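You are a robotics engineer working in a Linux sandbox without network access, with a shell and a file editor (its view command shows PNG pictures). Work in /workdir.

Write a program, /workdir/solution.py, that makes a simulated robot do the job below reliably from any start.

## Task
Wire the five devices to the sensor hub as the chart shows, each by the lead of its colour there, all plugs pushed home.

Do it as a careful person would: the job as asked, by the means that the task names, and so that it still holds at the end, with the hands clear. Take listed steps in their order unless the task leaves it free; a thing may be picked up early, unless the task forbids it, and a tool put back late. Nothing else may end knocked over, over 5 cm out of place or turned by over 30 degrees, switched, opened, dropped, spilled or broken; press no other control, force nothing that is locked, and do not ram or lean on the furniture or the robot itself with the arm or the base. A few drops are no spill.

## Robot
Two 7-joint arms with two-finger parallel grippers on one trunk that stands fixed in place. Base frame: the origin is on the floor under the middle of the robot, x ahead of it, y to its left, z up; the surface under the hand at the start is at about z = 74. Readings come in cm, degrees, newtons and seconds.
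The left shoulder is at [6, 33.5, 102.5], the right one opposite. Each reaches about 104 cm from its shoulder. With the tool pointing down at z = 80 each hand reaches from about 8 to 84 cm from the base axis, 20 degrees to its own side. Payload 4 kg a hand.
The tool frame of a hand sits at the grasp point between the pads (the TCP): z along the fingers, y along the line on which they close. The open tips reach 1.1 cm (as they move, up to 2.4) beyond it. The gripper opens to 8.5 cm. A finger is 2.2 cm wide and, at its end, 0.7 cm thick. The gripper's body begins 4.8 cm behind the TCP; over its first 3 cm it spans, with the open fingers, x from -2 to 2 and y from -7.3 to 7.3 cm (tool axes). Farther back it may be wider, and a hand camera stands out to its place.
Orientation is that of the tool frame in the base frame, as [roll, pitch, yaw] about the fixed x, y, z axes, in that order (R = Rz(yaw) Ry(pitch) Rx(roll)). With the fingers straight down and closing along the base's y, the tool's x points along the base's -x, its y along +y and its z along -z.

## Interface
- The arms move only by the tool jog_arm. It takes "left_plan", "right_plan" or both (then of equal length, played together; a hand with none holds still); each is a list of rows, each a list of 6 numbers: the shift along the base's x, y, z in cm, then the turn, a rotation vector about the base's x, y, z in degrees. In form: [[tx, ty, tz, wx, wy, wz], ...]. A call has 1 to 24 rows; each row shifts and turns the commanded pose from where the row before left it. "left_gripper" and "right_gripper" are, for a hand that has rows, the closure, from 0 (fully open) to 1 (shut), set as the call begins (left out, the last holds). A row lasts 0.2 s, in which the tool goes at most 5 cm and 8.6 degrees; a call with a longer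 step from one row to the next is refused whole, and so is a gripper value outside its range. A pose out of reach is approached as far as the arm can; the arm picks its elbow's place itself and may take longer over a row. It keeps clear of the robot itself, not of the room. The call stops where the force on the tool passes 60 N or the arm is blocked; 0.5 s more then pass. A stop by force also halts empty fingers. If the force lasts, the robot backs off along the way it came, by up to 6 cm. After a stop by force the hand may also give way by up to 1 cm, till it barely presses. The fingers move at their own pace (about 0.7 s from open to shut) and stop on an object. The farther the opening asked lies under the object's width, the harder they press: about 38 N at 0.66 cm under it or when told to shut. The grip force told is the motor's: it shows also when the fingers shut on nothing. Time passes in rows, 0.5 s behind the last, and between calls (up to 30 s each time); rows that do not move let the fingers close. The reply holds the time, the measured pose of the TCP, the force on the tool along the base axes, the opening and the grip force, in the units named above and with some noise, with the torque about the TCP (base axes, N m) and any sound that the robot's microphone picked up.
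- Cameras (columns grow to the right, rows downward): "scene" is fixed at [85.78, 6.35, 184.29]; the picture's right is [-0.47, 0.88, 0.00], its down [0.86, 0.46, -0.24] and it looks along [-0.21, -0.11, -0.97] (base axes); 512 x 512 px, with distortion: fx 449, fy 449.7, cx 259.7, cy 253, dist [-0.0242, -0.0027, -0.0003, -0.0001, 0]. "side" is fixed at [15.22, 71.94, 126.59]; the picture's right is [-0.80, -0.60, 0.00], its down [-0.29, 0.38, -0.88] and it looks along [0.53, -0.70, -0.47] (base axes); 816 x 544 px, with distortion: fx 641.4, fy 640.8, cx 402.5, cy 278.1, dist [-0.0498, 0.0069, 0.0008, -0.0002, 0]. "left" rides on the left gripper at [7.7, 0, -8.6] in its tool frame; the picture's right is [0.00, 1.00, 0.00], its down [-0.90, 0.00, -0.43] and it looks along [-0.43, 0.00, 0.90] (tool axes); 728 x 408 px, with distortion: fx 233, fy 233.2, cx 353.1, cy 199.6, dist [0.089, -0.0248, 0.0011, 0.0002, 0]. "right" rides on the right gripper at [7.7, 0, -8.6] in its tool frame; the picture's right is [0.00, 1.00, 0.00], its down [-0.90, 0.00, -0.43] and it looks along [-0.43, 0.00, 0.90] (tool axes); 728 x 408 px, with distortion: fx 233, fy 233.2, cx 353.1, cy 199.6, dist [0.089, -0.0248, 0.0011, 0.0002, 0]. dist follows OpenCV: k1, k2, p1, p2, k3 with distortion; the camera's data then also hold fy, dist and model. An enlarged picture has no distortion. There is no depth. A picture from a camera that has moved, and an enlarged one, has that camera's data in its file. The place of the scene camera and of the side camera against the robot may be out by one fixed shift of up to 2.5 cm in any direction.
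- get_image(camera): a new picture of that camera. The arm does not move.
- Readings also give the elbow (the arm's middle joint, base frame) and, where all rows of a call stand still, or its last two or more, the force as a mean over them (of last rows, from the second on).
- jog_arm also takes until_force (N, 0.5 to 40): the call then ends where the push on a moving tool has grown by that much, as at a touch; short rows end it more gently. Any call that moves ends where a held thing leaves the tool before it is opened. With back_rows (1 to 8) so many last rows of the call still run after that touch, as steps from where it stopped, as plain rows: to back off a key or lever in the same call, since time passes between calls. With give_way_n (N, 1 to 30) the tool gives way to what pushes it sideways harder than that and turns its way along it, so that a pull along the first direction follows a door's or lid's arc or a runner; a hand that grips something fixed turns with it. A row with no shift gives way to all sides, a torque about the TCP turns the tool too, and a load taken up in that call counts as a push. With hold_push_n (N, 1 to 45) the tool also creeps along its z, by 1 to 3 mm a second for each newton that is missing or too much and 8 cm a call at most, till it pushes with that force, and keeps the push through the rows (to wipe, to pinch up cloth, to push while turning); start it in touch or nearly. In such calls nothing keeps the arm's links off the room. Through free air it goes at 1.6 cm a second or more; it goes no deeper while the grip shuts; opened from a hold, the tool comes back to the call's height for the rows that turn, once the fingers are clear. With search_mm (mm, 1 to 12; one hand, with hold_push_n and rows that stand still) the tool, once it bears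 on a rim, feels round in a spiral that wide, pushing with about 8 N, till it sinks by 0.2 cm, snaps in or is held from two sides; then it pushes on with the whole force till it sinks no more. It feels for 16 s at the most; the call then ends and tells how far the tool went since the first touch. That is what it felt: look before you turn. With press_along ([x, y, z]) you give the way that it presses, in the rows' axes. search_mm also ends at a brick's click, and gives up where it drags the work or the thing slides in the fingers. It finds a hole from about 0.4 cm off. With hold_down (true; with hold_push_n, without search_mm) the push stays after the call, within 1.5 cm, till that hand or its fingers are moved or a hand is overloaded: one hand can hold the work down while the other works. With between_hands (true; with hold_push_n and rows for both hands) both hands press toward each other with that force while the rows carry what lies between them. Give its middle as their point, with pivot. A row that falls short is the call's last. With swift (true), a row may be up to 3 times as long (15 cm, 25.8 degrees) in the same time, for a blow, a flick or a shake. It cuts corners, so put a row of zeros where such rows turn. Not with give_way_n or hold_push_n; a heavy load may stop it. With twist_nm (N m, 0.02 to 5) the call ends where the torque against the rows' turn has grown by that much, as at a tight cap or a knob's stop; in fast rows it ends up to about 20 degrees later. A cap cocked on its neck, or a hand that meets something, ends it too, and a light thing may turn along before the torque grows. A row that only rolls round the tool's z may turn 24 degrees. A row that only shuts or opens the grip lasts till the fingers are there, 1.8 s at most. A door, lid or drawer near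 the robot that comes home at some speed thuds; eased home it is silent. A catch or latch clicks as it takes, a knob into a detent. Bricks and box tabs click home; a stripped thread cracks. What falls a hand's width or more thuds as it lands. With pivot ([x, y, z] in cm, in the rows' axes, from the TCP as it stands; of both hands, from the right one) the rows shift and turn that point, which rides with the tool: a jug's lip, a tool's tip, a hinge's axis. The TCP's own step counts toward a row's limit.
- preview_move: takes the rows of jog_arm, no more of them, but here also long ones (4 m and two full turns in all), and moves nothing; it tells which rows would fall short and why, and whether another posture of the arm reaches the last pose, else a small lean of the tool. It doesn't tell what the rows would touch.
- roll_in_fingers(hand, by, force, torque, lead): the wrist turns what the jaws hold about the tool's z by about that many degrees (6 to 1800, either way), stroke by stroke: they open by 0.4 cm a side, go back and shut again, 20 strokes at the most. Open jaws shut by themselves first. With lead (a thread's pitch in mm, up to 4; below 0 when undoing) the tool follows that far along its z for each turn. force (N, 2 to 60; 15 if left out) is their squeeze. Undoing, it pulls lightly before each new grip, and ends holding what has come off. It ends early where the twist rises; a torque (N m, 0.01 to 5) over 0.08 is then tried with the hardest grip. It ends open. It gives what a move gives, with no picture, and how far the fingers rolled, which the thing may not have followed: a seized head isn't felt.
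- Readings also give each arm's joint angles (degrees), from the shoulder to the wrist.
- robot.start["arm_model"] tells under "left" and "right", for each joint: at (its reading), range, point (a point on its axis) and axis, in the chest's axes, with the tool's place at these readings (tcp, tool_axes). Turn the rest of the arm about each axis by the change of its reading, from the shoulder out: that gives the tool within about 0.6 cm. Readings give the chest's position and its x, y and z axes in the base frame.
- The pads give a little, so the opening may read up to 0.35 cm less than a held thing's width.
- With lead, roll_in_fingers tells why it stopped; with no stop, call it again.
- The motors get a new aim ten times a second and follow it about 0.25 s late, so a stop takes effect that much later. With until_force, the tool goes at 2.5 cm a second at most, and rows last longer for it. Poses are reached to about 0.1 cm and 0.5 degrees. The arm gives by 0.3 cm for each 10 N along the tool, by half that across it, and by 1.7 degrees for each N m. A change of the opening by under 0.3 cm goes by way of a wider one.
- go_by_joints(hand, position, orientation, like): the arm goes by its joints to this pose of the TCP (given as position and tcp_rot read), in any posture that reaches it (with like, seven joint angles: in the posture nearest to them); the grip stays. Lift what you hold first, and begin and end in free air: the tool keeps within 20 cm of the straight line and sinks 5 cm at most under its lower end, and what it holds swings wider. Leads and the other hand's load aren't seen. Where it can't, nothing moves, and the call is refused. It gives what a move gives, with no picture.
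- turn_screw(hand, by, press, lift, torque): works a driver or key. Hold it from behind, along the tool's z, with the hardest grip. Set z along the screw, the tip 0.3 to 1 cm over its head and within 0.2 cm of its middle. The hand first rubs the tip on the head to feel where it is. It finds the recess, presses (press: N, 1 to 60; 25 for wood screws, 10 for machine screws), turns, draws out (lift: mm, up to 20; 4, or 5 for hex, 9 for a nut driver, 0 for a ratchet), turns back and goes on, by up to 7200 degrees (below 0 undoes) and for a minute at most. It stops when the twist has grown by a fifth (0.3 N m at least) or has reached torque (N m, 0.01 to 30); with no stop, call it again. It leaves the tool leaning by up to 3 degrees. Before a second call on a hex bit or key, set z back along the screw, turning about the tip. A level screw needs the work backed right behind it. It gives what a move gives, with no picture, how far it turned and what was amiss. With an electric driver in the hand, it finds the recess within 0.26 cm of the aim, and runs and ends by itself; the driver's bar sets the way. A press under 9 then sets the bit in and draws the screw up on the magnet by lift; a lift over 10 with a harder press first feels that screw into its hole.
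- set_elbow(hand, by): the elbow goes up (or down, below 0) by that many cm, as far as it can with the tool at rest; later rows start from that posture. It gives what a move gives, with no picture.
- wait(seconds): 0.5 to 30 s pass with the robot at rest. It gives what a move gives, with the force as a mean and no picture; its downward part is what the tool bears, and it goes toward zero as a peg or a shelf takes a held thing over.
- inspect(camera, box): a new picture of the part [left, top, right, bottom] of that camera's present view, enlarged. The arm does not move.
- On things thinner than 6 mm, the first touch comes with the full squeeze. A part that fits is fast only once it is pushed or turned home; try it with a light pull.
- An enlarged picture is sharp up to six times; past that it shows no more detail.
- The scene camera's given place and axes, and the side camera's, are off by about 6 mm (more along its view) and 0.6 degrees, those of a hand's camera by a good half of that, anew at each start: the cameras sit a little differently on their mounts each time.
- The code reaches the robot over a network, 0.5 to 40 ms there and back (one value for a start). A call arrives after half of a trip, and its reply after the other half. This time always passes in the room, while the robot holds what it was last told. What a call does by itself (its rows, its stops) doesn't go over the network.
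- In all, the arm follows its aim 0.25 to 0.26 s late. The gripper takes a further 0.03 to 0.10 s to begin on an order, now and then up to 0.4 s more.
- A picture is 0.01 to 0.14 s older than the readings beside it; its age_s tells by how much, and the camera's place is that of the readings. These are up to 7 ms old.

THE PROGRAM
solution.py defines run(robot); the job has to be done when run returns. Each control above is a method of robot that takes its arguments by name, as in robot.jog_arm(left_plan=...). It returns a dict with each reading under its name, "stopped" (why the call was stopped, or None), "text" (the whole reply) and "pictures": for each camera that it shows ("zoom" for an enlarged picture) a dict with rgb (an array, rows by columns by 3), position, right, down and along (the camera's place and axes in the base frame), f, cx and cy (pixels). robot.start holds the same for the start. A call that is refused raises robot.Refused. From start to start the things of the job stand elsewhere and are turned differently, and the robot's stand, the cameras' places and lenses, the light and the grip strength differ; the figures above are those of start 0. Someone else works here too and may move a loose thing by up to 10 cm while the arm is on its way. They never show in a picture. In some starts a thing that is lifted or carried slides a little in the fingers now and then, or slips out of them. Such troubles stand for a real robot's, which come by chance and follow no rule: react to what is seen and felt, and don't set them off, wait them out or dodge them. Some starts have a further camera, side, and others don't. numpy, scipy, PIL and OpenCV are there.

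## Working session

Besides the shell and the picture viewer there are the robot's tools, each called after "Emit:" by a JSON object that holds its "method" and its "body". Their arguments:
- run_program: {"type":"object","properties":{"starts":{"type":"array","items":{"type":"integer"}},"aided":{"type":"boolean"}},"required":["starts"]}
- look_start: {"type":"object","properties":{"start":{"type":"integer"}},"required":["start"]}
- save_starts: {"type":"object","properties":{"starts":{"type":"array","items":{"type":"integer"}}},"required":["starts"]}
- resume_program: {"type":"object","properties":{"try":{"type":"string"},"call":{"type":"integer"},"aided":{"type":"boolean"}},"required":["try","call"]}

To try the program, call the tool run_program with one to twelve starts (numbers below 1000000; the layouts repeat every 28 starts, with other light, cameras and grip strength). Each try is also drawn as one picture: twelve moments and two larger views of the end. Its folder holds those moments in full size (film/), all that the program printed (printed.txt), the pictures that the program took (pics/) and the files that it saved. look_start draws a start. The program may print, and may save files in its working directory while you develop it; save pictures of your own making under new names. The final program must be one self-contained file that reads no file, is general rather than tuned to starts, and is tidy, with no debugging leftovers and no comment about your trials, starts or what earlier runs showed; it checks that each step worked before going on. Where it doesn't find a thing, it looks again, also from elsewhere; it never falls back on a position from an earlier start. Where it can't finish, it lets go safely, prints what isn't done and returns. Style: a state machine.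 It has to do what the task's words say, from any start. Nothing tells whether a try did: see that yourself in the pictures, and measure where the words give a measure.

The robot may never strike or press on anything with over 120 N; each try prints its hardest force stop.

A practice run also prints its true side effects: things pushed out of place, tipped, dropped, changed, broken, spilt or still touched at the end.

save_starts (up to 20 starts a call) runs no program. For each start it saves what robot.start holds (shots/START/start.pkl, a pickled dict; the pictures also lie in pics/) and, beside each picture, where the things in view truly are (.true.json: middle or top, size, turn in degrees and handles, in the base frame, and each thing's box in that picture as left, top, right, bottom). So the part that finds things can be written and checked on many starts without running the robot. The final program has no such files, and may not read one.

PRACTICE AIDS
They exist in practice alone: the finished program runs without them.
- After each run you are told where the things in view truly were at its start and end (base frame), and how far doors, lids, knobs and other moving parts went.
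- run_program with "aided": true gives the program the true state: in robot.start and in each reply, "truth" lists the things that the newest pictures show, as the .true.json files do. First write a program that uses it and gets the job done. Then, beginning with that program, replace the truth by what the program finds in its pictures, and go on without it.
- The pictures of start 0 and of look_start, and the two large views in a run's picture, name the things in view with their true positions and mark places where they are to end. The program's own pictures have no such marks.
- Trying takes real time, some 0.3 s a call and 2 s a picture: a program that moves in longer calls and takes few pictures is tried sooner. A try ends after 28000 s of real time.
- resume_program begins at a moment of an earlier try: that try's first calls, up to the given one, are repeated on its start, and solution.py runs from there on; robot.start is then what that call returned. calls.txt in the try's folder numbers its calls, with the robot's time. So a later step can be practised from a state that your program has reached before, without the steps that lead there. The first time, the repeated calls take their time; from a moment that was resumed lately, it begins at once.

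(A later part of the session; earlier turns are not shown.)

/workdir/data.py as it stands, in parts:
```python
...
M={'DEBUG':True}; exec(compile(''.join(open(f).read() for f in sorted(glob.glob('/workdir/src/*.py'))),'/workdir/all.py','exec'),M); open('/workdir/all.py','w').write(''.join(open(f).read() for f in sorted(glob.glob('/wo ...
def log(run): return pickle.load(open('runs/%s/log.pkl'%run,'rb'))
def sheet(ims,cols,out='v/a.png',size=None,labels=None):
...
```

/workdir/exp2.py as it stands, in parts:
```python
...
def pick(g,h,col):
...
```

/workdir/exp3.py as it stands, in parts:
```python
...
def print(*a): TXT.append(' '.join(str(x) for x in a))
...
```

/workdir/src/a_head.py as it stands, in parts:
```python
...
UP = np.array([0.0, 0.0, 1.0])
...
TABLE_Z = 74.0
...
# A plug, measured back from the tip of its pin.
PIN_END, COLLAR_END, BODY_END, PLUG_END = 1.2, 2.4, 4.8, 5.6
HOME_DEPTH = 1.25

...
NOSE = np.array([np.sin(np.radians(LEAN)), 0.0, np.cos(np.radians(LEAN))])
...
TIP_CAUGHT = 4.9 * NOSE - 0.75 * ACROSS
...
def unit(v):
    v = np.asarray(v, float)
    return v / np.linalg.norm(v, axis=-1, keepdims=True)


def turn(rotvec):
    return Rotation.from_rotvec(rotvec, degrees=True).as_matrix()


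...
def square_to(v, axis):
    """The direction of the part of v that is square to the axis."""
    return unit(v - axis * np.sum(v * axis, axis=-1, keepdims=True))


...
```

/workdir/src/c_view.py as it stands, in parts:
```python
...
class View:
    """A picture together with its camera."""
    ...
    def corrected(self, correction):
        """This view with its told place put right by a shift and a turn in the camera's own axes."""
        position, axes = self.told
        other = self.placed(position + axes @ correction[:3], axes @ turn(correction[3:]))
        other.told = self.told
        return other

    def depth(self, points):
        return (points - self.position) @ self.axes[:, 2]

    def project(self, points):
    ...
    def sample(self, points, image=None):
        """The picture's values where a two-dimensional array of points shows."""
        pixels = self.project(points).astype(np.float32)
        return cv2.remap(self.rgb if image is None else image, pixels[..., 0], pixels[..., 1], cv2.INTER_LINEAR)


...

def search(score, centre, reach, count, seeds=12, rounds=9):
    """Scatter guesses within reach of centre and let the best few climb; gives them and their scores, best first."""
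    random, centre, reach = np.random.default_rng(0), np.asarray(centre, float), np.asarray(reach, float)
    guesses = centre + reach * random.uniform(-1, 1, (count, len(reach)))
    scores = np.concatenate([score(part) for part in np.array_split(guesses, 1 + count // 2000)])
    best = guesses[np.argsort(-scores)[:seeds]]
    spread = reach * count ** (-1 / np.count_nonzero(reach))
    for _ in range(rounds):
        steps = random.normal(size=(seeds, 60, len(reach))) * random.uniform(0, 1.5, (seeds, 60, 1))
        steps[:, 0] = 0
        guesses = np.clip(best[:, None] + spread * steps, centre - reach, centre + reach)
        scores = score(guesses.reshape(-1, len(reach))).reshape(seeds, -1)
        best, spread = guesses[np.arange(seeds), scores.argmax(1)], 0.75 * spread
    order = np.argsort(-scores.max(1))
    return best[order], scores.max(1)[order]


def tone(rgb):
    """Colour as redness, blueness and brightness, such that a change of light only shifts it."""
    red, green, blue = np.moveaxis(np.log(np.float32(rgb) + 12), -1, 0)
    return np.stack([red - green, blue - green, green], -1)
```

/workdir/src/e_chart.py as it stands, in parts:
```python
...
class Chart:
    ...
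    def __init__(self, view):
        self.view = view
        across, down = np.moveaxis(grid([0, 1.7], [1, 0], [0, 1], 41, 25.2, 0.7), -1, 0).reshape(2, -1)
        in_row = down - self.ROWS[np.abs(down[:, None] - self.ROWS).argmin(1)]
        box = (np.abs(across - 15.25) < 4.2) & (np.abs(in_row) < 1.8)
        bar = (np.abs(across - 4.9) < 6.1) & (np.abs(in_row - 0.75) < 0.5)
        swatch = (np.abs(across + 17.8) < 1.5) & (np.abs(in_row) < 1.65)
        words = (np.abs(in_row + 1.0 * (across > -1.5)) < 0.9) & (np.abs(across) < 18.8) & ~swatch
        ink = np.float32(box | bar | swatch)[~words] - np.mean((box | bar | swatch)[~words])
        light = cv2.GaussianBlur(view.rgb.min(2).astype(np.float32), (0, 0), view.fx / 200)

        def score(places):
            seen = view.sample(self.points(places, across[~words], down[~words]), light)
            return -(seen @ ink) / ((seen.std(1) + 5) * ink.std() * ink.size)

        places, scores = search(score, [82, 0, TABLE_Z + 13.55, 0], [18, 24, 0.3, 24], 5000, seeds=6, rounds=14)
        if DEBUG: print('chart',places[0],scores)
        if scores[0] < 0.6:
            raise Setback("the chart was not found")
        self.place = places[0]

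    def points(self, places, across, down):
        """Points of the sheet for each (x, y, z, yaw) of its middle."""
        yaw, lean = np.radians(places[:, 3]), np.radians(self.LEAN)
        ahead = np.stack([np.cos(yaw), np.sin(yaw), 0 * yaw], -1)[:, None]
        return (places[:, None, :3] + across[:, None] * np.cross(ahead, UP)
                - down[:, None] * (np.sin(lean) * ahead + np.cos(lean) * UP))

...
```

```bash
cd /workdir && cat > src/f_plug.py <<'E'


# ---------------------------------------------------------------- plugs

class Plug:
    """Where a plug is: its middle, the way it points, and how well the picture bears that out."""

    def __init__(self, middle, nose, score=0.0):
        self.middle, self.nose, self.score = np.array(middle, float), unit(nose), score

    def at(self, back):
        """The point of its axis that lies so far behind its tip."""
        return self.middle + (PLUG_END / 2 - back) * self.nose


def colour_match(rgb, colour, paper):
    """From 0 to 1, how well each pixel fits a colour printed on the chart's paper."""
    seen, wanted = (rgb + np.float32(1)) / np.float32(paper), np.float32(colour / paper)
    light = seen.sum(-1)
    hue, wanted_hue = seen / light[..., None], wanted / wanted.sum()
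    tolerance = np.hypot(0.035 + 0.15 * np.linalg.norm(wanted_hue - 1 / 3), 0.012 / light)
    shade = np.log(light / wanted.sum()) + 0.35
    return np.exp(-0.5 * (((hue - wanted_hue) ** 2).sum(-1) / tolerance ** 2 + (shade / np.where(shade > 0, 0.45, 0.8)) ** 2))


def edge_field(rgb, blur):
    """For each pixel, the direction of a nearby edge as a doubled angle, at most 1 long."""
    smooth = cv2.GaussianBlur(tone(rgb), (0, 0), blur)
    x, y = (cv2.Sobel(smooth, -1, dx, 1 - dx, scale=0.3 * blur) for dx in (1, 0))
    field = np.dstack([(y * y - x * x).sum(2), -2 * (x * y).sum(2)]) / ((x * x + y * y).sum(2, keepdims=True) + 0.015)
    return cv2.GaussianBlur(field, (0, 0), blur)


def plug_shape(middles, noses, rolls, eye):
    """For many plugs: the lines that they show to the eye, the lines' weights, and points on their parts."""
    toward = square_to(eye - middles, noses)
    side, slant = np.cross(noses, toward), (noses * unit(middles - eye)).sum(-1)
    front, zero = np.sign(slant), 0 * rolls
    first, last = (rolls + 27) % 60 - 27, (rolls - 147) % 60 + 147
    corners = [first, first + 60, np.minimum(first + 120, last), last]

    lines, weights = [], []

    def add(weight, *chain):
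        lines.extend(zip(chain, chain[1:]))
        weights.extend([weight] * (len(chain) - 1))

    add(0.5, *[(0.08, PIN_RADIUS, front * angle) for angle in (10, 63, 117, 170)])
    add(0.6, *[(PIN_END, CORNER_RADIUS, front * angle) for angle in corners])
    add(0.8, *[(COLLAR_END, CORNER_RADIUS, angle) for angle in corners])
    hidden = 0.7 * np.clip(slant / np.sqrt(1.01 - slant ** 2), 0, 1.2)
    for angle in (0, 180):
        add(1.0, (0.15, PIN_RADIUS, angle), (PIN_END - hidden, PIN_RADIUS, angle))
        add(0.7, (BODY_END + 0.5, 0.43, angle), (PLUG_END - 0.05, 0.31, angle))
        add(0.4, (PLUG_END + 0.2, CABLE_RADIUS, angle), (PLUG_END + 0.8, CABLE_RADIUS, angle))
    for angle, inwards in ((first, -35), (last, 35)):
        add(1.0, *[(back, CORNER_RADIUS, angle) for back in (PIN_END, COLLAR_END, 3.45, BODY_END)])
        add(0.4, (BODY_END, CORNER_RADIUS, angle), (BODY_END + 0.12, 0.75, angle + front * inwards))
    for angle in corners[1:3]:
        add(0.4, (PIN_END, CORNER_RADIUS, angle), (COLLAR_END, CORNER_RADIUS, angle))
    parts = ([(back, PIN_RADIUS, angle) for back in (0.3, 0.6) for angle in (55, 125)]
             + [(back, 0.78, angle) for back in (1.5, 2.1) for angle in (70, 110)]
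             + [(back, 0.78, angle) for back in (2.7, 3.45, 4.2) for angle in (45, 90, 135)]
             + [(5.2, 0.35, 90), (6.0, CABLE_RADIUS, 90)])

    def place(spots):
        back, radius, angle = (np.stack([v + zero for v in values], 1)[..., None] for values in zip(*spots))
        angle = np.radians(angle)
        return (middles[:, None] + (PLUG_END / 2 - back) * noses[:, None]
                + radius * (np.cos(angle) * side[:, None] + np.sin(angle) * toward[:, None]))

    return place([a for a, _ in lines]), place([b for _, b in lines]), np.array(weights), place(parts)


def fit_plug(view, colour, paper, guess, side, reach, count=6000):
    """The plug that fits a picture best, near a guess.

    reach bounds the shift along the guess's nose, along side and square to both, and the swing of the
    nose towards those two.
    """
    side = square_to(side, guess.nose)
    axes = np.array([guess.nose, side, np.cross(guess.nose, side)])
    scale = view.fx / view.depth(guess.middle)
    light = cv2.GaussianBlur(view.rgb, (0, 0), max(0.06 * scale, 0.5))
    dark = 1 / (1 + ((light / np.float32(paper)).mean(2) / 0.33) ** 3)
    paints = np.float32(np.dstack([colour_match(light, colour, paper), dark]))

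    def poses(x):
        swing, rise = np.radians(x[:, 3]), np.radians(x[:, 4])
        noses = np.stack([np.cos(swing) * np.cos(rise), np.sin(swing) * np.cos(rise), np.sin(rise)], 1)
        return guess.middle + x[:, :3] @ axes, noses @ axes

    def scorer(blur):
        edges = edge_field(view.rgb, max(blur * scale, 0.7))

        def score(x):
            starts, ends, weights, parts = plug_shape(*poses(x), x[:, 5], view.position)
            starts, ends = view.project(starts), view.project(ends)
            dx, dy = np.moveaxis(ends - starts, -1, 0)
            wanted = np.stack([dx * dx - dy * dy, 2 * dx * dy], -1) / (dx * dx + dy * dy + 0.01)[..., None]
            seen = sum(pick(edges, starts + t * (ends - starts)) for t in (0.2, 0.5, 0.8)) / 3
            paint = view.sample(parts, paints)
            pin, collar, body = paint[:, :4, 1].mean(1), paint[:, 4:8].max(2).mean(1), paint[:, 8:, 0].mean(1)
            return 0.6 * (seen * wanted).sum(2) @ weights / weights.sum() + 0.28 * body + 0.12 * pin - 0.08 * collar

        return score

    x, scores = search(scorer(0.12), [0, 0, 0, 0, 0, 0], [*reach, 30], count)
    near = np.minimum([*reach, 30], [0.5, 0.5, 0.5, 6, 6, 30])
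    x, scores = climb(scorer(0.03), x[:4], near, [*reach, 90], 16)
    if DEBUG: fit_plug.x=(*poses(x[:1]),x[:1,5])
    middles, noses = poses(x[:1])
    return Plug(middles[0], noses[0], scores[0])
E
python3 - <<'E'
s=open('/workdir/src/a_head.py').read()
s=s.replace("PIN_END, COLLAR_END, BODY_END, PLUG_END = 1.2, 2.4, 4.8, 5.6\n","PIN_END, COLLAR_END, BODY_END, PLUG_END = 1.2, 2.4, 4.5, 5.6\nPIN_RADIUS, CORNER_RADIUS, CABLE_RADIUS = 0.39, 0.866, 0.21\n")
open('/workdir/src/a_head.py','w').write(s)
s=open('/workdir/src/c_view.py').read()
a=s.index('def search('); b=s.index('def tone(')
s=s[:a]+'''def pick(image, pixels):
    return cv2.remap(image, np.float32(pixels), None, cv2.INTER_LINEAR)


def climb(score, seeds, spread, reach, rounds):
    """Let each seed climb to a better score within reach of zero; gives them and their scores, best first."""
    random, reach = np.random.default_rng(0), np.asarray(reach, float)
    count, size = seeds.shape
    root = np.tile(np.diag(spread), (count, 1, 1))
    for _ in range(rounds):
        steps = random.normal(size=(count, 64, size)) @ root
        steps[:, 0] = 0
        guesses = np.clip(seeds[:, None] + steps, -reach, reach)
        scores = score(guesses.reshape(-1, size)).reshape(count, -1)
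        best = np.take_along_axis(guesses, np.argsort(-scores)[:, :10, None], 1)
        best[:, 1:] -= seeds[:, None]
        spreads = best[:, 1:].transpose(0, 2, 1) @ best[:, 1:] / 9
        root = np.linalg.cholesky(0.6 * spreads + 0.4 * root.transpose(0, 2, 1) @ root + 1e-9 * np.eye(size))
        seeds, root = best[:, 0], root.transpose(0, 2, 1)
    order = np.argsort(-scores.max(1))
    return seeds[order], scores.max(1)[order]


def search(score, reach, count, seeds=12, rounds=8):
    """Scatter guesses within reach of zero and let the best few climb."""
    reach = np.asarray(reach, float)
    guesses = reach * np.random.default_rng(0).uniform(-1, 1, (count, len(reach)))
    scores = np.concatenate([score(part) for part in np.array_split(guesses, 1 + count // 1000)])
    return climb(score, guesses[np.argsort(-scores)[:seeds]], reach * count ** (-1 / len(reach)), reach, rounds)


'''+s[b:]
s=s.replace('''        pixels = self.project(points).astype(np.float32)
        return cv2.remap(self.rgb if image is None else image, pixels[..., 0], pixels[..., 1], cv2.INTER_LINEAR)
''','''        return pick(self.rgb if image is None else image, self.project(points))
''')
open('/workdir/src/c_view.py','w').write(s)
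s=open('/workdir/src/f_plug.py').read()
s=s.replace("search(scorer(0.12), [0, 0, 0, 0, 0, 0], [*reach, 30], count)","search(scorer(0.12), [*reach, 30], count)")
s=s.replace("near = np.minimum([*reach, 30], [0.5, 0.5, 0.5, 6, 6, 30])","near = np.minimum([*reach, 30], [0.1, 0.1, 0.1, 2, 2, 15])")
open('/workdir/src/f_plug.py','w').write(s)
s=open('/workdir/src/e_chart.py').read()
s=s.replace("""        def score(places):
            seen = view.sample(self.points(places, across[~words], down[~words]), light)""","""        def score(shifts):
            seen = view.sample(self.points(usual + shifts, across[~words], down[~words]), light)""")
s=s.replace("""        places, scores = search(score, [82, 0, TABLE_Z + 13.55, 0], [18, 24, 0.3, 24], 5000, seeds=6, rounds=14)
        if DEBUG: print('chart',places[0],scores)""","""        usual = np.array([82, 0, TABLE_Z + 13.65, 0])
        shifts, scores = search(score, [18, 24, 0.2, 24], 4000, seeds=4, rounds=10)
        if DEBUG: print('chart',usual+shifts[0],scores)""").replace("self.place = places[0]","self.place = usual + shifts[0]")
open('/workdir/src/e_chart.py','w').write(s)
E
cat > t_plug.py <<'E'
from data import *
import sys,time
from multiprocessing import Pool
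cv2.setNumThreads(1)
S=pickle.load(open('samples.pkl','rb'))
def draw(v,x):
    im=v.rgb.copy(); a,b,w,parts=plug_shape(*x,v.position); a,b=v.project(a)[0],v.project(b)[0]
    for p,q in zip(a,b): cv2.line(im,tuple((p*16).astype(int)),tuple((q*16).astype(int)),(255,0,255),1,cv2.LINE_AA,4)
    c=v.project(x[0][0]); r=int(4*v.fx/v.depth(x[0][0])); return cv2.getRectSubPix(im,(r*3//2,2*r),tuple(c))
def one(i):
    s=S[i]; v=View(s['pic']).corrected(s['corr']); R=s['R']; rg=np.random.default_rng(i); t=time.time(); tag=s['tag']
    if tag in('lying','lying2','hover'):
        n=turn(rg.uniform(-8,8)*UP)@unit(s['nose']*[1,1,0]); g=Plug(np.r_[s['c'][:2]+rg.uniform(-1,1,2),74.75],n); side=np.cross(UP,n); reach=[2,2,.05,20,2]
    elif tag in('held','over'):
        g=Plug(s['p']+R@(TIP_CAUGHT-2.6*NOSE),R@NOSE); side=R[:,1]; reach=[1.5,.3,1.5,3,15]
    elif tag in('hang','cage'):
        g=Plug(s['c']+rg.uniform(-1,1,3)*([3,3,.7] if tag=='hang' else .5),-UP); side=R[:,1]; reach=[1.2,4,4,15,15] if tag=='hang' else [1,1,1,10,10]
    elif tag=='offer':
        g=Plug(s['p']+R@[1.65,0,1.8],-R[:,0]); side=R[:,1]; reach=[1.2,.5,1,5,20]
    f=fit_plug(v,s['colour'],s['all'][1],g,side,reach)
    side=square_to(side,s['nose']); A=np.array([s['nose'],side,np.cross(s['nose'],side)])
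    return i,f.score,A@(f.middle-s['c']),np.degrees(np.arcsin(A[1:]@f.nose)),fit_plug.x[2][0],draw(v,fit_plug.x),time.time()-t
def want(s,tag):
    if s['tag']!=tag: return False
    if tag=='offer': return s['op']<2
    if tag=='hang': return s['op']>2
    if tag=='cage': return s['op']>4
    return True
if __name__=='__main__':
  for tag in sys.argv[1:]:
    with Pool(2) as p: out=p.map(one,[i for i,s in enumerate(S) if want(s,tag)])
    E=np.array([np.r_[o[2],o[3]] for o in out if S[o[0]]['ok']]); sc=np.array([o[1] for o in out])
    print(tag,len(out),'t %.1f'%np.mean([o[6] for o in out]),'score',np.percentile(sc,[0,10,50]),'median',np.median(E,0),'mad',1.48*np.median(abs(E-np.median(E,0)),0),'max',abs(E).max(0))
    out.sort(key=lambda o:-np.linalg.norm(o[2])-np.linalg.norm(o[3])/15*S[o[0]]['ok'])
    for o in out[:4]: s=S[o[0]]; print('   ',s['k'],s['n'],s['col'],s['ok'],'%.2f'%o[1],o[2],o[3],'roll %.0f op %.2f'%(o[4],s['op']))
    sheet([o[5] for o in out[:14]],7,size=(240,320),labels=['%d %s %.2f'%(S[o[0]]['k'],S[o[0]]['n'],o[1]) for o in out],out='v/%s.png'%tag)
E
OMP_NUM_THREADS=1 python3 t_plug.py lying lying2 held offer hang cage
```

```text
lying 25 t 0.9 score [0.66 0.67 0.7 ] median [ 0.    0.04  0.   -0.57  2.  ] mad [0.08 0.09 0.01 0.77 0.02] max [0.26 0.18 0.1  2.02 4.21]
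    16 86 green True 0.68 [-0.18  0.16  0.  ] [-1.43  2.  ] roll 9 op 3.19
    12 88 green True 0.77 [0.06 0.05 0.05] [-0.12  4.2 ] roll 8 op 3.17
    22 85 green True 0.74 [-0.01  0.08  0.  ] [-1.06  4.21] roll 11 op 3.21
    27 89 green True 0.75 [-0.26  0.03 -0.09] [-0.34  1.21] roll 10 op 3.20
lying2 25 t 0.9 score [0.63 0.65 0.73] median [ 0.02  0.03  0.01 -0.53  2.  ] mad [0.09 0.09 0.01 0.74 0.01] max [0.31 0.25 0.1  1.67 4.2 ]
    16 88 green True 0.68 [-0.22  0.17  0.  ] [-1.12  1.9 ] roll 3 op 3.19
    12 90 green True 0.74 [0.1  0.06 0.03] [0.31 4.2 ] roll -0 op 3.17
    16 31 yellow True 0.71 [-0.01  0.25  0.02] [-0.37  2.  ] roll -1 op 3.16
    27 91 green True 0.76 [-0.31  0.01 -0.1 ] [0.04 0.81] roll -1 op 3.20
held 41 t 0.9 score [0.49 0.54 0.61] median [ 0.4   0.08  0.7  -0.06 -5.28] mad [0.26 0.07 0.42 1.76 3.51] max [ 0.87  0.21  1.67  3.6  10.59]
    0 54 yellow True 0.57 [0.72 0.09 1.67] [ 3.52 -7.95] roll -10 op 1.72
    12 56 yellow True 0.54 [ 0.72 -0.05  1.39] [  3.6  -10.59] roll -8 op 1.73
    22 54 yellow True 0.56 [0.65 0.01 1.39] [ 0.05 -9.73] roll -15 op 1.73
    1 240 grey True 0.56 [0.63 0.14 1.31] [ -1.26 -10.33] roll -4 op 1.51
offer 22 t 0.9 score [0.69 0.71 0.77] median [ 0.09  0.05 -0.22  0.48  2.81] mad [0.16 0.08 0.09 0.64 1.07] max [0.34 0.25 0.33 1.91 4.92]
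    16 38 yellow True 0.77 [-0.02  0.25 -0.33] [-0.2  4.1] roll -2 op 1.71
    0 93 green True 0.75 [ 0.25  0.   -0.29] [-0.81  4.14] roll 0 op 1.72
    27 38 yellow True 0.80 [ 0.01  0.17 -0.3 ] [1.09 4.63] roll -1 op 1.72
    1 95 green True 0.77 [ 0.27  0.07 -0.21] [0.52 4.09] roll 0 op 1.71
hang 22 t 0.9 score [0.54 0.58 0.76] median [ 0.07  0.09  0.26  0.07 -3.62] mad [0.16 0.09 0.27 1.71 1.15] max [ 0.64  0.31  1.76  3.17 11.58]
    0 281 orange True 0.61 [ 0.64 -0.16  1.76] [  1.57 -11.58] roll -33 op 6.07
    12 168 black True 0.77 [0.23 0.3  0.93] [-1.07 -8.14] roll 26 op 6.02
    0 162 black True 0.79 [0.34 0.17 1.  ] [-2.8  -6.16] roll 26 op 6.04
    12 227 grey True 0.74 [0.16 0.18 0.82] [-0.83 -2.62] roll 27 op 6.04
cage 22 t 0.9 score [0.7  0.71 0.77] median [ 0.1   0.06  0.3   0.35 -3.32] mad [0.1  0.05 0.11 0.71 1.19] max [0.28 0.44 0.54 2.46 5.47]
    1 50 yellow True 0.70 [-0.01 -0.44  0.54] [-1.49 -1.3 ] roll 5 op 5.04
    27 51 yellow True 0.74 [0.22 0.04 0.4 ] [ 2.46 -3.71] roll -0 op 4.96
    12 50 yellow True 0.71 [0.18 0.06 0.3 ] [ 1.05 -5.47] roll 1 op 5.04
    22 49 yellow True 0.77 [0.07 0.07 0.35] [-1.13 -4.83] roll -3 op 5.08
```

```bash
cd /workdir && python3 -c "
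import cv2,numpy as np
cv2.imwrite('v/a.png',np.vstack([cv2.imread('v/held.png'),cv2.imread('v/hang.png')[:320],cv2.imread('v/lying2.png')[:320]]))"
```

```text
(no output)
```

View /workdir/v/a.png

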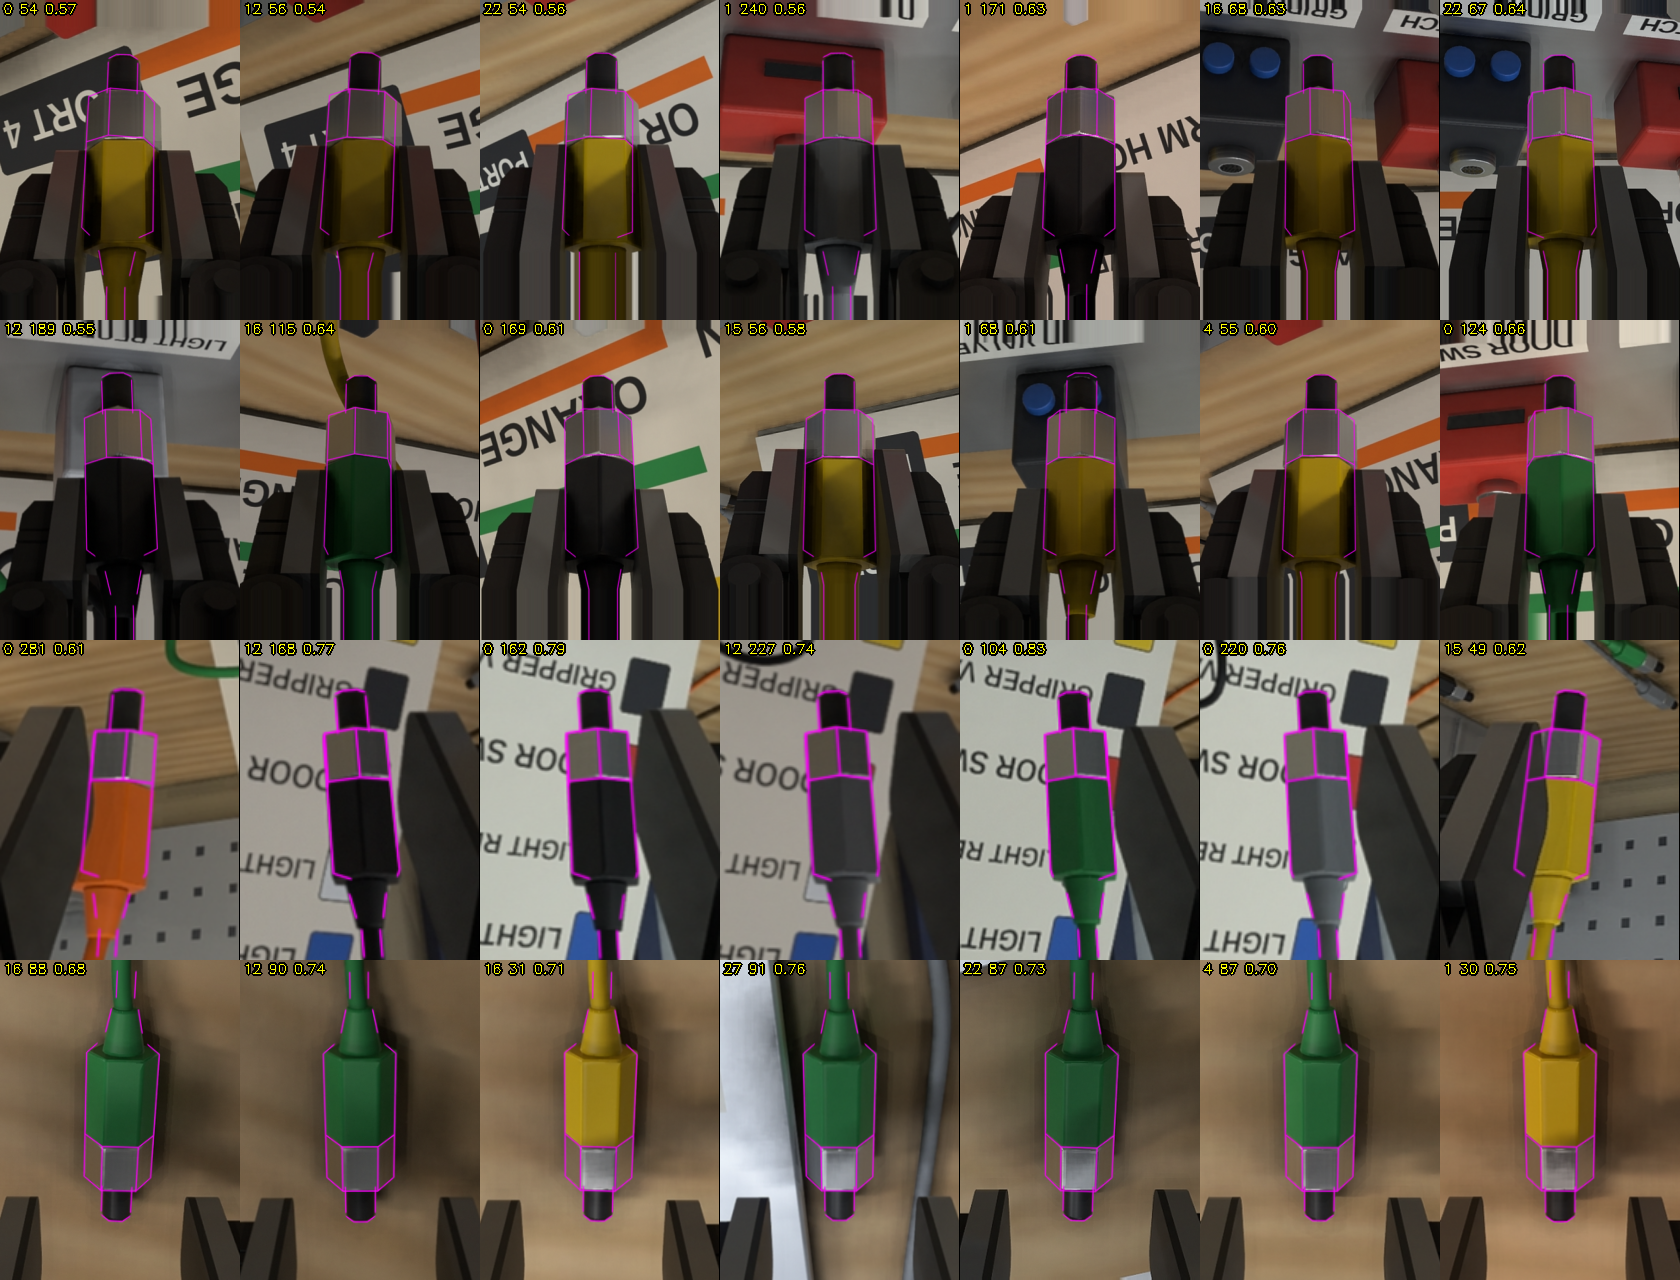

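```bash
cd /workdir && python3 - <<'E'
s=open('/workdir/src/f_plug.py').read()
a=s.index('def plug_shape('); b=s.index('def fit_plug(')
s=s[:a]+'''DIM = dict(tip=0.08, pin=1.2, collar=2.4, body=4.5, rp=0.39, rc=0.866, c0=0.43, c1=0.31, cab=0.21, rear=0.12, end=5.55)
def plug_shape(middles, noses, rolls, eye):
    """For many plugs: the lines that they show to the eye, the lines' weights, and points on their parts."""
    D = DIM; PIN_END, COLLAR_END, BODY_END, PIN_RADIUS, CORNER_RADIUS, CABLE_RADIUS = (D[k] for k in ('pin','collar','body','rp','rc','cab'))
    toward = square_to(eye - middles, noses)
    side, slant = np.cross(noses, toward), (noses * unit(middles - eye)).sum(-1)
    front, zero = np.sign(slant), 0 * rolls
    first, last = (rolls + 27) % 60 - 27, (rolls - 147) % 60 + 147
    corners = [first, first + 60, np.minimum(first + 120, last), last]
    lines, weights = [], []

    def add(weight, start, end):
        lines.append((start, end))
        weights.append(weight + zero)

    for a, b in ((10, 63), (63, 117), (117, 170)):
        add(0.6, (D['tip'], PIN_RADIUS, front * a), (D['tip'], PIN_RADIUS, front * b))
    for a, b in zip(corners, corners[1:]):
        share = np.cos(np.radians(a)) - np.cos(np.radians(b))
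        add(1.0 * share, (PIN_END, CORNER_RADIUS, front * a), (PIN_END, CORNER_RADIUS, front * b))
        add(1.3 * share, (COLLAR_END, CORNER_RADIUS, a), (COLLAR_END, CORNER_RADIUS, b))
    hidden = 0.7 * np.clip(slant / np.sqrt(1.01 - slant ** 2), 0, 1.2)
    for angle in (0, 180):
        add(1.0, (0.15, PIN_RADIUS, angle), (PIN_END - hidden, PIN_RADIUS, angle))
        add(0.8, (5.0, D['c0'], angle), (5.5, D['c1'], angle))
        add(0.3, (5.8, CABLE_RADIUS, angle), (6.3, CABLE_RADIUS, angle))
    for angle, inwards in ((first, -35), (last, 35)):
        for a, b in ((PIN_END, COLLAR_END), (COLLAR_END, 3.45), (3.45, BODY_END)):
            add(0.9, (a, CORNER_RADIUS, angle), (b, CORNER_RADIUS, angle))
        add(0.6, (BODY_END, CORNER_RADIUS, angle), (BODY_END + D['rear'], 0.75, angle + front * inwards))
    for angle in corners[1:3]:
        add(0.6 * np.sin(np.radians(angle)) ** 4, (PIN_END, CORNER_RADIUS, angle), (COLLAR_END, CORNER_RADIUS, angle))
    parts = ([(back, PIN_RADIUS, angle) for back in (0.3, 0.6) for angle in (55, 125)]
             + [(back, 0.78, angle) for back in (1.5, 2.1) for angle in (70, 110)]
             + [(back, 0.78, angle) for back in (2.7, 3.45, 4.2) for angle in (45, 90, 135)]
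             + [(5.2, 0.35, 90), (6.0, CABLE_RADIUS, 90)])

    def place(spots):
        back, radius, angle = (np.stack([v + zero for v in values], 1)[..., None] for values in zip(*spots))
        angle = np.radians(angle)
        return (middles[:, None] + (PLUG_END / 2 - back) * noses[:, None]
                + radius * (np.cos(angle) * side[:, None] + np.sin(angle) * toward[:, None]))

    starts, ends = zip(*lines)
    return place(starts), place(ends), np.stack(weights, 1) / sum(weights)[:, None], place(parts)


'''+s[b:]
s=s.replace("0.6 * (seen * wanted).sum(2) @ weights / weights.sum()","0.6 * ((seen * wanted).sum(2) * weights).sum(1)")
open('/workdir/src/f_plug.py','w').write(s)
E
cat > t_dim.py <<'E'
from data import *
from t_plug import S,want
from scipy.optimize import minimize
sel=[s for s in S if s['ok'] and s['k']!=16 and any(want(s,t) for t in('lying2','offer','cage','seated'))][::2]
Q=[]
for s in sel:
    v=View(s['pic']).corrected(s['corr']); n=s['nose']; c=s['c'].copy()
    if s['tag']=='lying2': n=unit(n*[1,1,0]); c[2]=74.75
    if s['tag']=='seated': n=-UP
    side=unit(np.cross(n,v.position-c)); ray=unit(c-v.position)
    Q.append([v,edge_field(v.rgb,.025*v.fx/v.depth(c)),c,n,side,np.cross(ray,side),np.zeros(4),s['tag']])
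def sc(q,x):
    v,E,c,n,side,up=q[:6]
    a,b,w,_=plug_shape(c+x[:,:1]*side+x[:,1:2]*up,unit(n+np.radians(x[:,2:3])*side),x[:,3],v.position); a,b=v.project(a),v.project(b)
    dx,dy=np.moveaxis(b-a,-1,0); wd=np.stack([dx*dx-dy*dy,2*dx*dy],-1)/(dx*dx+dy*dy+.01)[...,None]
    return (((sum(pick(E,a+t*(b-a)) for t in(.2,.5,.8))/3)*wd).sum(2)*w).sum(1)
D=M['DIM']
for it in range(4):
    for q in Q:
        x,s=search(lambda x:sc(q,x),[.3,.3,4,30],3000,seeds=4) if it==0 else climb(lambda x:sc(q,x),q[6][None],[.02,.02,.3,3],[1,1,9,90],6); q[6]=x[0]
    for k in D:
        if k in('pin','end'): continue
        ds=np.linspace(-.12,.12,13)*(1 if k in('tip','collar','body','rear') else .4); d0=D[k]; r=[]
        for d in ds: D[k]=d0+d; r.append(np.mean([sc(q,q[6][None])[0] for q in Q]))
        D[k]=round(d0+ds[np.argmax(r)],3)
    print(max(r),D)
E
OMP_NUM_THREADS=1 python3 t_dim.py
```

```text
0.6998834938487422 {'tip': np.float64(0.04), 'pin': 1.2, 'collar': np.float64(2.42), 'body': np.float64(4.5), 'rp': np.float64(0.382), 'rc': np.float64(0.858), 'c0': np.float64(0.406), 'c1': np.float64(0.31), 'cab': np.float64(0.162), 'rear': np.float64(0.1), 'end': 5.55}
0.7118577893658408 {'tip': np.float64(0.04), 'pin': 1.2, 'collar': np.float64(2.42), 'body': np.float64(4.52), 'rp': np.float64(0.382), 'rc': np.float64(0.85), 'c0': np.float64(0.406), 'c1': np.float64(0.31), 'cab': np.float64(0.114), 'rear': np.float64(0.06), 'end': 5.55}
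0.7163496647841189 {'tip': np.float64(0.04), 'pin': 1.2, 'collar': np.float64(2.42), 'body': np.float64(4.54), 'rp': np.float64(0.382), 'rc': np.float64(0.85), 'c0': np.float64(0.406), 'c1': np.float64(0.31), 'cab': np.float64(0.106), 'rear': np.float64(0.04), 'end': 5.55}
0.7187914033808289 {'tip': np.float64(0.04), 'pin': 1.2, 'collar': np.float64(2.42), 'body': np.float64(4.56), 'rp': np.float64(0.382), 'rc': np.float64(0.85), 'c0': np.float64(0.406), 'c1': np.float64(0.31), 'cab': np.float64(0.106), 'rear': np.float64(0.02), 'end': 5.55}
```

```bash
cd /workdir && sed -i 's/^DIM = .*/DIM = dict(tip=0.04, pin=1.2, collar=2.42, body=4.55, rp=0.382, rc=0.85, c0=0.405, c1=0.31, cab=0.21, rear=0.03, end=5.55)/; /add(0.3, (5.8, CABLE_RADIUS/d' src/f_plug.py && OMP_NUM_THREADS=1 python3 t_plug.py held over offer hang cage
```

```text
held 41 t 0.8 score [0.52 0.55 0.62] median [ 0.46  0.08  0.73 -0.03 -4.21] mad [0.29 0.1  0.64 1.55 3.71] max [0.75 0.18 1.67 4.22 8.75]
    0 54 yellow True 0.58 [0.72 0.07 1.67] [ 4.22 -6.71] roll -29 op 1.72
    0 302 orange True 0.57 [0.72 0.15 1.38] [-2.03 -8.75] roll -32 op 1.73
    12 56 yellow True 0.55 [0.75 0.11 1.43] [-0.29 -7.65] roll -0 op 1.73
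    0 242 grey True 0.60 [0.61 0.03 1.49] [ 3.28 -6.87] roll 31 op 1.50
over 41 t 0.9 score [0.44 0.52 0.58] median [ 0.56  0.08  1.21 -0.43 -5.45] mad [0.34 0.1  0.45 0.82 5.22] max [ 1.08  0.28  1.58  3.6  11.48]
    12 59 yellow True 0.53 [0.93 0.18 1.48] [-0.89 -9.47] roll 28 op 1.73
    12 311 orange True 0.52 [0.93 0.1  1.52] [-2.37 -8.52] roll -32 op 1.75
    0 57 yellow True 0.53 [ 0.78 -0.03  1.58] [ 1.89 -7.88] roll 33 op 1.72
    0 245 grey True 0.56 [0.71 0.03 1.52] [ 2.62 -8.42] roll 31 op 1.50
offer 22 t 1.2 score [0.7  0.71 0.78] median [-0.01  0.05 -0.04  0.31  0.78] mad [0.16 0.07 0.08 0.81 1.22] max [0.23 0.26 0.16 1.73 2.76]
    16 38 yellow True 0.79 [-0.13  0.26 -0.13] [-0.41  1.57] roll -1 op 1.71
    27 38 yellow True 0.82 [-0.1   0.17 -0.1 ] [0.89 2.27] roll -1 op 1.72
    16 95 green True 0.75 [-0.14  0.25 -0.12] [0.58 0.45] roll 2 op 1.69
    0 93 green True 0.75 [ 0.15  0.   -0.13] [-1.28  1.98] roll 1 op 1.72
hang 22 t 1.1 score [0.54 0.6  0.77] median [ 0.08  0.08  0.27  0.16 -1.28] mad [0.15 0.09 0.47 0.73 1.67] max [0.96 0.42 2.34 2.52 8.46]
    16 49 yellow True 0.55 [ 0.96 -0.08  2.34] [-0.85 -8.46] roll -33 op 6.08
    0 281 orange True 0.64 [ 0.32 -0.02  0.97] [ 1.01 -5.12] roll 27 op 6.07
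    16 107 green True 0.79 [0.49 0.42 0.78] [-0.76 -4.4 ] roll -24 op 5.99
    15 49 yellow True 0.62 [ 0.17 -0.13  0.84] [ 0.28 -2.95] roll 1 op 6.00
cage 22 t 1.0 score [0.72 0.74 0.78] median [ 0.02  0.05  0.07  0.15 -0.63] mad [0.08 0.06 0.11 0.58 1.15] max [0.22 0.44 0.55 2.38 2.57]
    1 50 yellow True 0.72 [ 0.01 -0.44  0.55] [-1.79  1.11] roll 4 op 5.04
    16 109 green True 0.82 [ 0.22  0.23 -0.14] [ 0.09 -1.07] roll -17 op 4.97
    22 49 yellow True 0.79 [0.   0.07 0.21] [-1.31 -1.87] roll -3 op 5.08
    12 50 yellow True 0.73 [0.11 0.07 0.15] [ 0.4  -2.57] roll 0 op 5.04
```

```bash
cd /workdir && python3 - <<'E'
s=open('/workdir/src/f_plug.py').read()
s=s.replace("def plug_shape(middles, noses, rolls, eye):","def plug_shape(middles, noses, rolls, eye, held=False):")
s=s.replace("            add(0.9, (a, CORNER_RADIUS, angle), (b, CORNER_RADIUS, angle))","            add(0.9 * (a == PIN_END or not held), (a, CORNER_RADIUS, angle), (b, CORNER_RADIUS, angle))")
s=s.replace("def fit_plug(view, colour, paper, guess, side, reach, count=6000):","def fit_plug(view, colour, paper, guess, side, reach, count=6000, roll=None):")
s=s.replace("plug_shape(*poses(x), x[:, 5], view.position)","plug_shape(*poses(x), x[:, 5] + r0, view.position, roll is not None)")
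s=s.replace("    x, scores = search(scorer(0.12), [*reach, 30], count)","    r0, dr = roll or (0, 30)\n    x, scores = search(scorer(0.12), [*reach, dr], count)")
s=s.replace("[*reach, 90], 16)","[*reach, dr if roll else 90], 16)").replace("near = np.minimum([*reach, 30]","near = np.minimum([*reach, dr]").replace("x[:1,5])","x[:1,5]+r0)")
open('/workdir/src/f_plug.py','w').write(s)
s=open('/workdir/t_plug.py').read()
s=s.replace("f=fit_plug(v,s['colour'],s['all'][1],g,side,reach)","f=fit_plug(v,s['colour'],s['all'][1],g,side,reach,roll=None if tag not in('held','over') else (30,2) if s['op']<1.58 else (0,25))")
open('/workdir/t_plug.py','w').write(s)
E
OMP_NUM_THREADS=1 python3 t_plug.py held over;  python3 -c "
import cv2,numpy as np
cv2.imwrite('v/a.png',np.vstack([cv2.imread('v/held.png'),cv2.imread('v/over.png')[:320]]))"
```

```text
held 41 t 0.9 score [0.48 0.55 0.63] median [ 0.44  0.08  0.75 -0.23 -3.63] mad [0.2  0.09 0.33 1.4  2.54] max [0.85 0.23 1.34 2.54 6.97]
    1 113 green True 0.59 [0.67 0.13 1.34] [-2.54 -4.52] roll 32 op 1.52
    1 240 grey True 0.61 [0.58 0.18 1.22] [-1.4  -6.97] roll 31 op 1.51
    0 289 orange False 0.65 [ 0.66 -0.01  1.65] [-10.69  -1.95] roll 30 op 1.48
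    16 68 yellow True 0.65 [0.85 0.21 0.93] [-0.99 -5.95] roll 30 op 1.49
over 41 t 0.9 score [0.37 0.49 0.56] median [ 0.48  0.09  0.9  -0.29 -2.86] mad [0.36 0.1  0.56 1.46 2.49] max [1.1  0.25 1.51 3.49 9.44]
    22 115 green True 0.60 [0.86 0.2  1.41] [-3.49 -8.16] roll 28 op 1.51
    0 245 grey True 0.56 [0.71 0.03 1.51] [ 2.51 -8.2 ] roll 31 op 1.50
    27 73 yellow True 0.63 [ 1.1  -0.05  1.35] [ 1.52 -6.84] roll 30 op 1.48
    0 69 yellow True 0.60 [0.84 0.15 1.38] [-1.3  -8.56] roll 31 op 1.48
```

View /workdir/v/a.png

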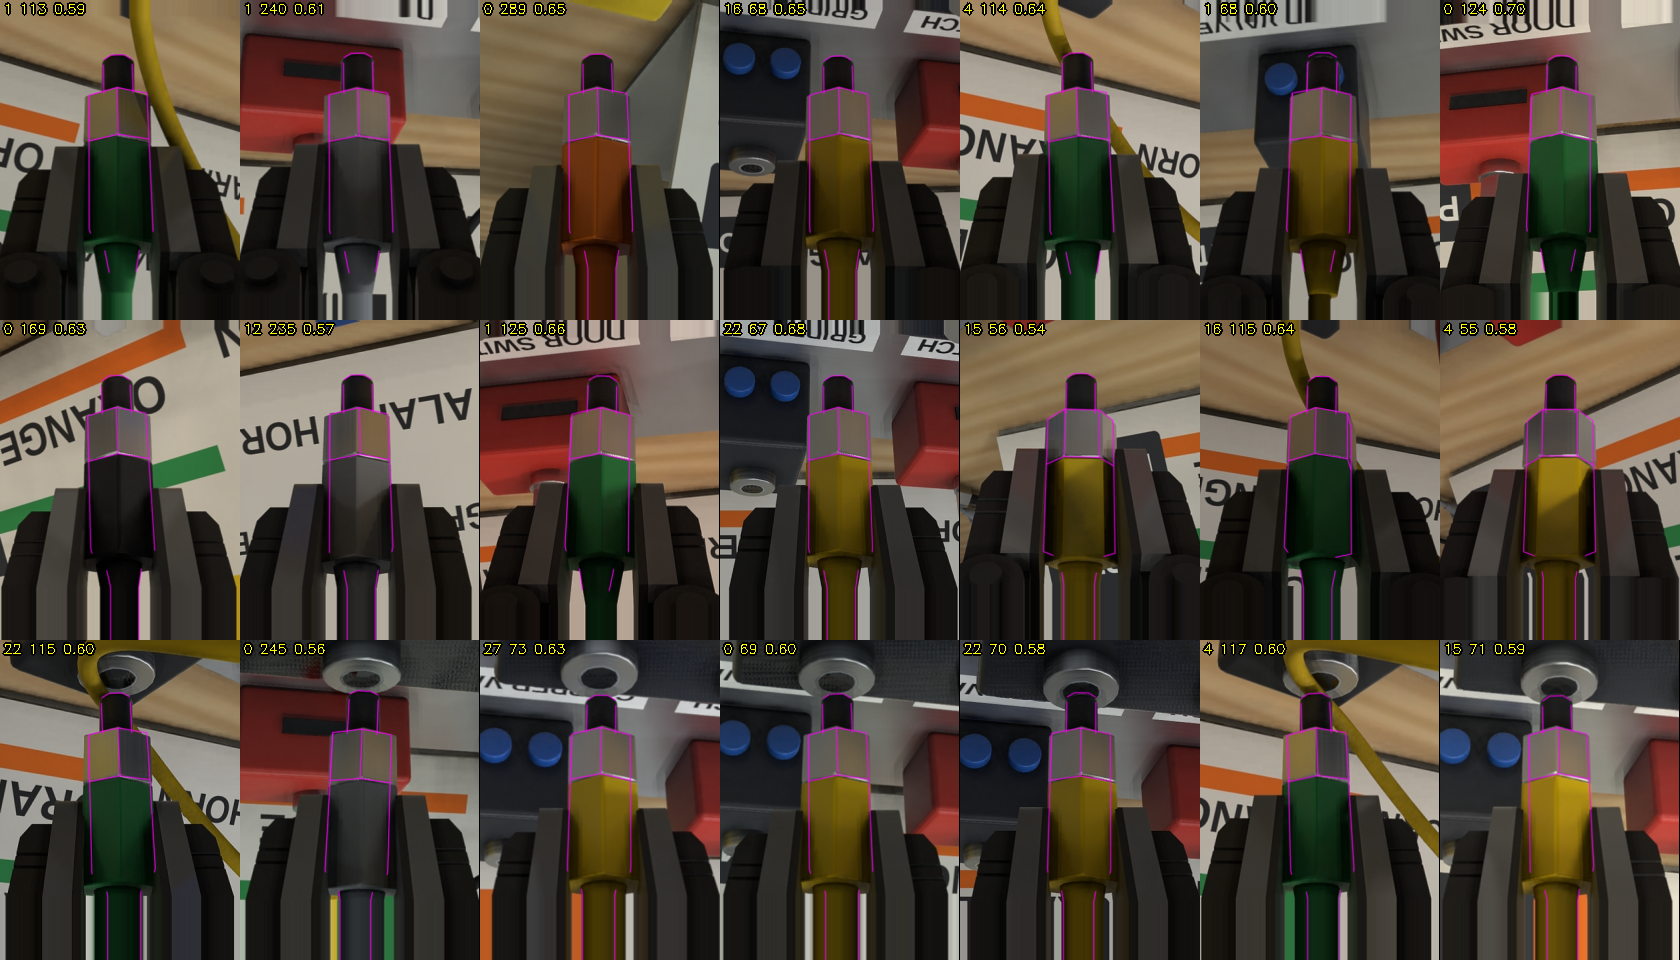

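```bash
cd /workdir && python3 - <<'E'
s=open('/workdir/src/f_plug.py').read()
s=s.replace("add(0.8, (5.0, D['c0'], angle)","add(0.8 * (not held), (5.0, D['c0'], angle)")
s=s.replace("+ [(5.2, 0.35, 90), (6.0, CABLE_RADIUS, 90)])","+ [(5.2, 0.35, 90), (6.0, CABLE_RADIUS, 90)] * (not held))")
open('/workdir/src/f_plug.py','w').write(s)
E
OMP_NUM_THREADS=1 python3 t_plug.py held over;  python3 -c "
import cv2,numpy as np
cv2.imwrite('v/a.png',np.vstack([cv2.imread('v/held.png')[:320],cv2.imread('v/over.png')[:320]]))"
```

```text
held 41 t 0.8 score [0.5  0.57 0.66] median [ 0.5   0.04  0.96  1.19 -5.27] mad [0.29 0.08 0.43 1.16 2.99] max [1.03 0.26 1.56 4.15 8.88]
    0 66 yellow True 0.67 [0.83 0.07 1.56] [-4.15 -7.29] roll 31 op 1.48
    16 68 yellow True 0.67 [1.03 0.26 1.22] [-2.09 -7.65] roll 30 op 1.49
    22 67 yellow True 0.70 [0.77 0.06 1.29] [ 1.19 -8.88] roll 30 op 1.49
    27 70 yellow True 0.70 [0.99 0.01 1.17] [ 1.14 -7.05] roll 31 op 1.48
over 41 t 0.9 score [0.48 0.56 0.61] median [ 0.32  0.07  0.59  0.53 -2.25] mad [0.38 0.07 0.66 1.65 3.42] max [1.06 0.34 1.53 3.93 9.35]
    22 70 yellow True 0.62 [0.85 0.01 1.53] [ 1.04 -9.35] roll 30 op 1.49
    16 71 yellow True 0.60 [1.06 0.34 1.44] [-2.16 -6.46] roll 30 op 1.49
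    0 69 yellow True 0.67 [0.78 0.16 1.28] [-1.47 -7.79] roll 31 op 1.48
    0 245 grey True 0.62 [0.6  0.03 1.27] [ 2.53 -6.9 ] roll 31 op 1.50
```

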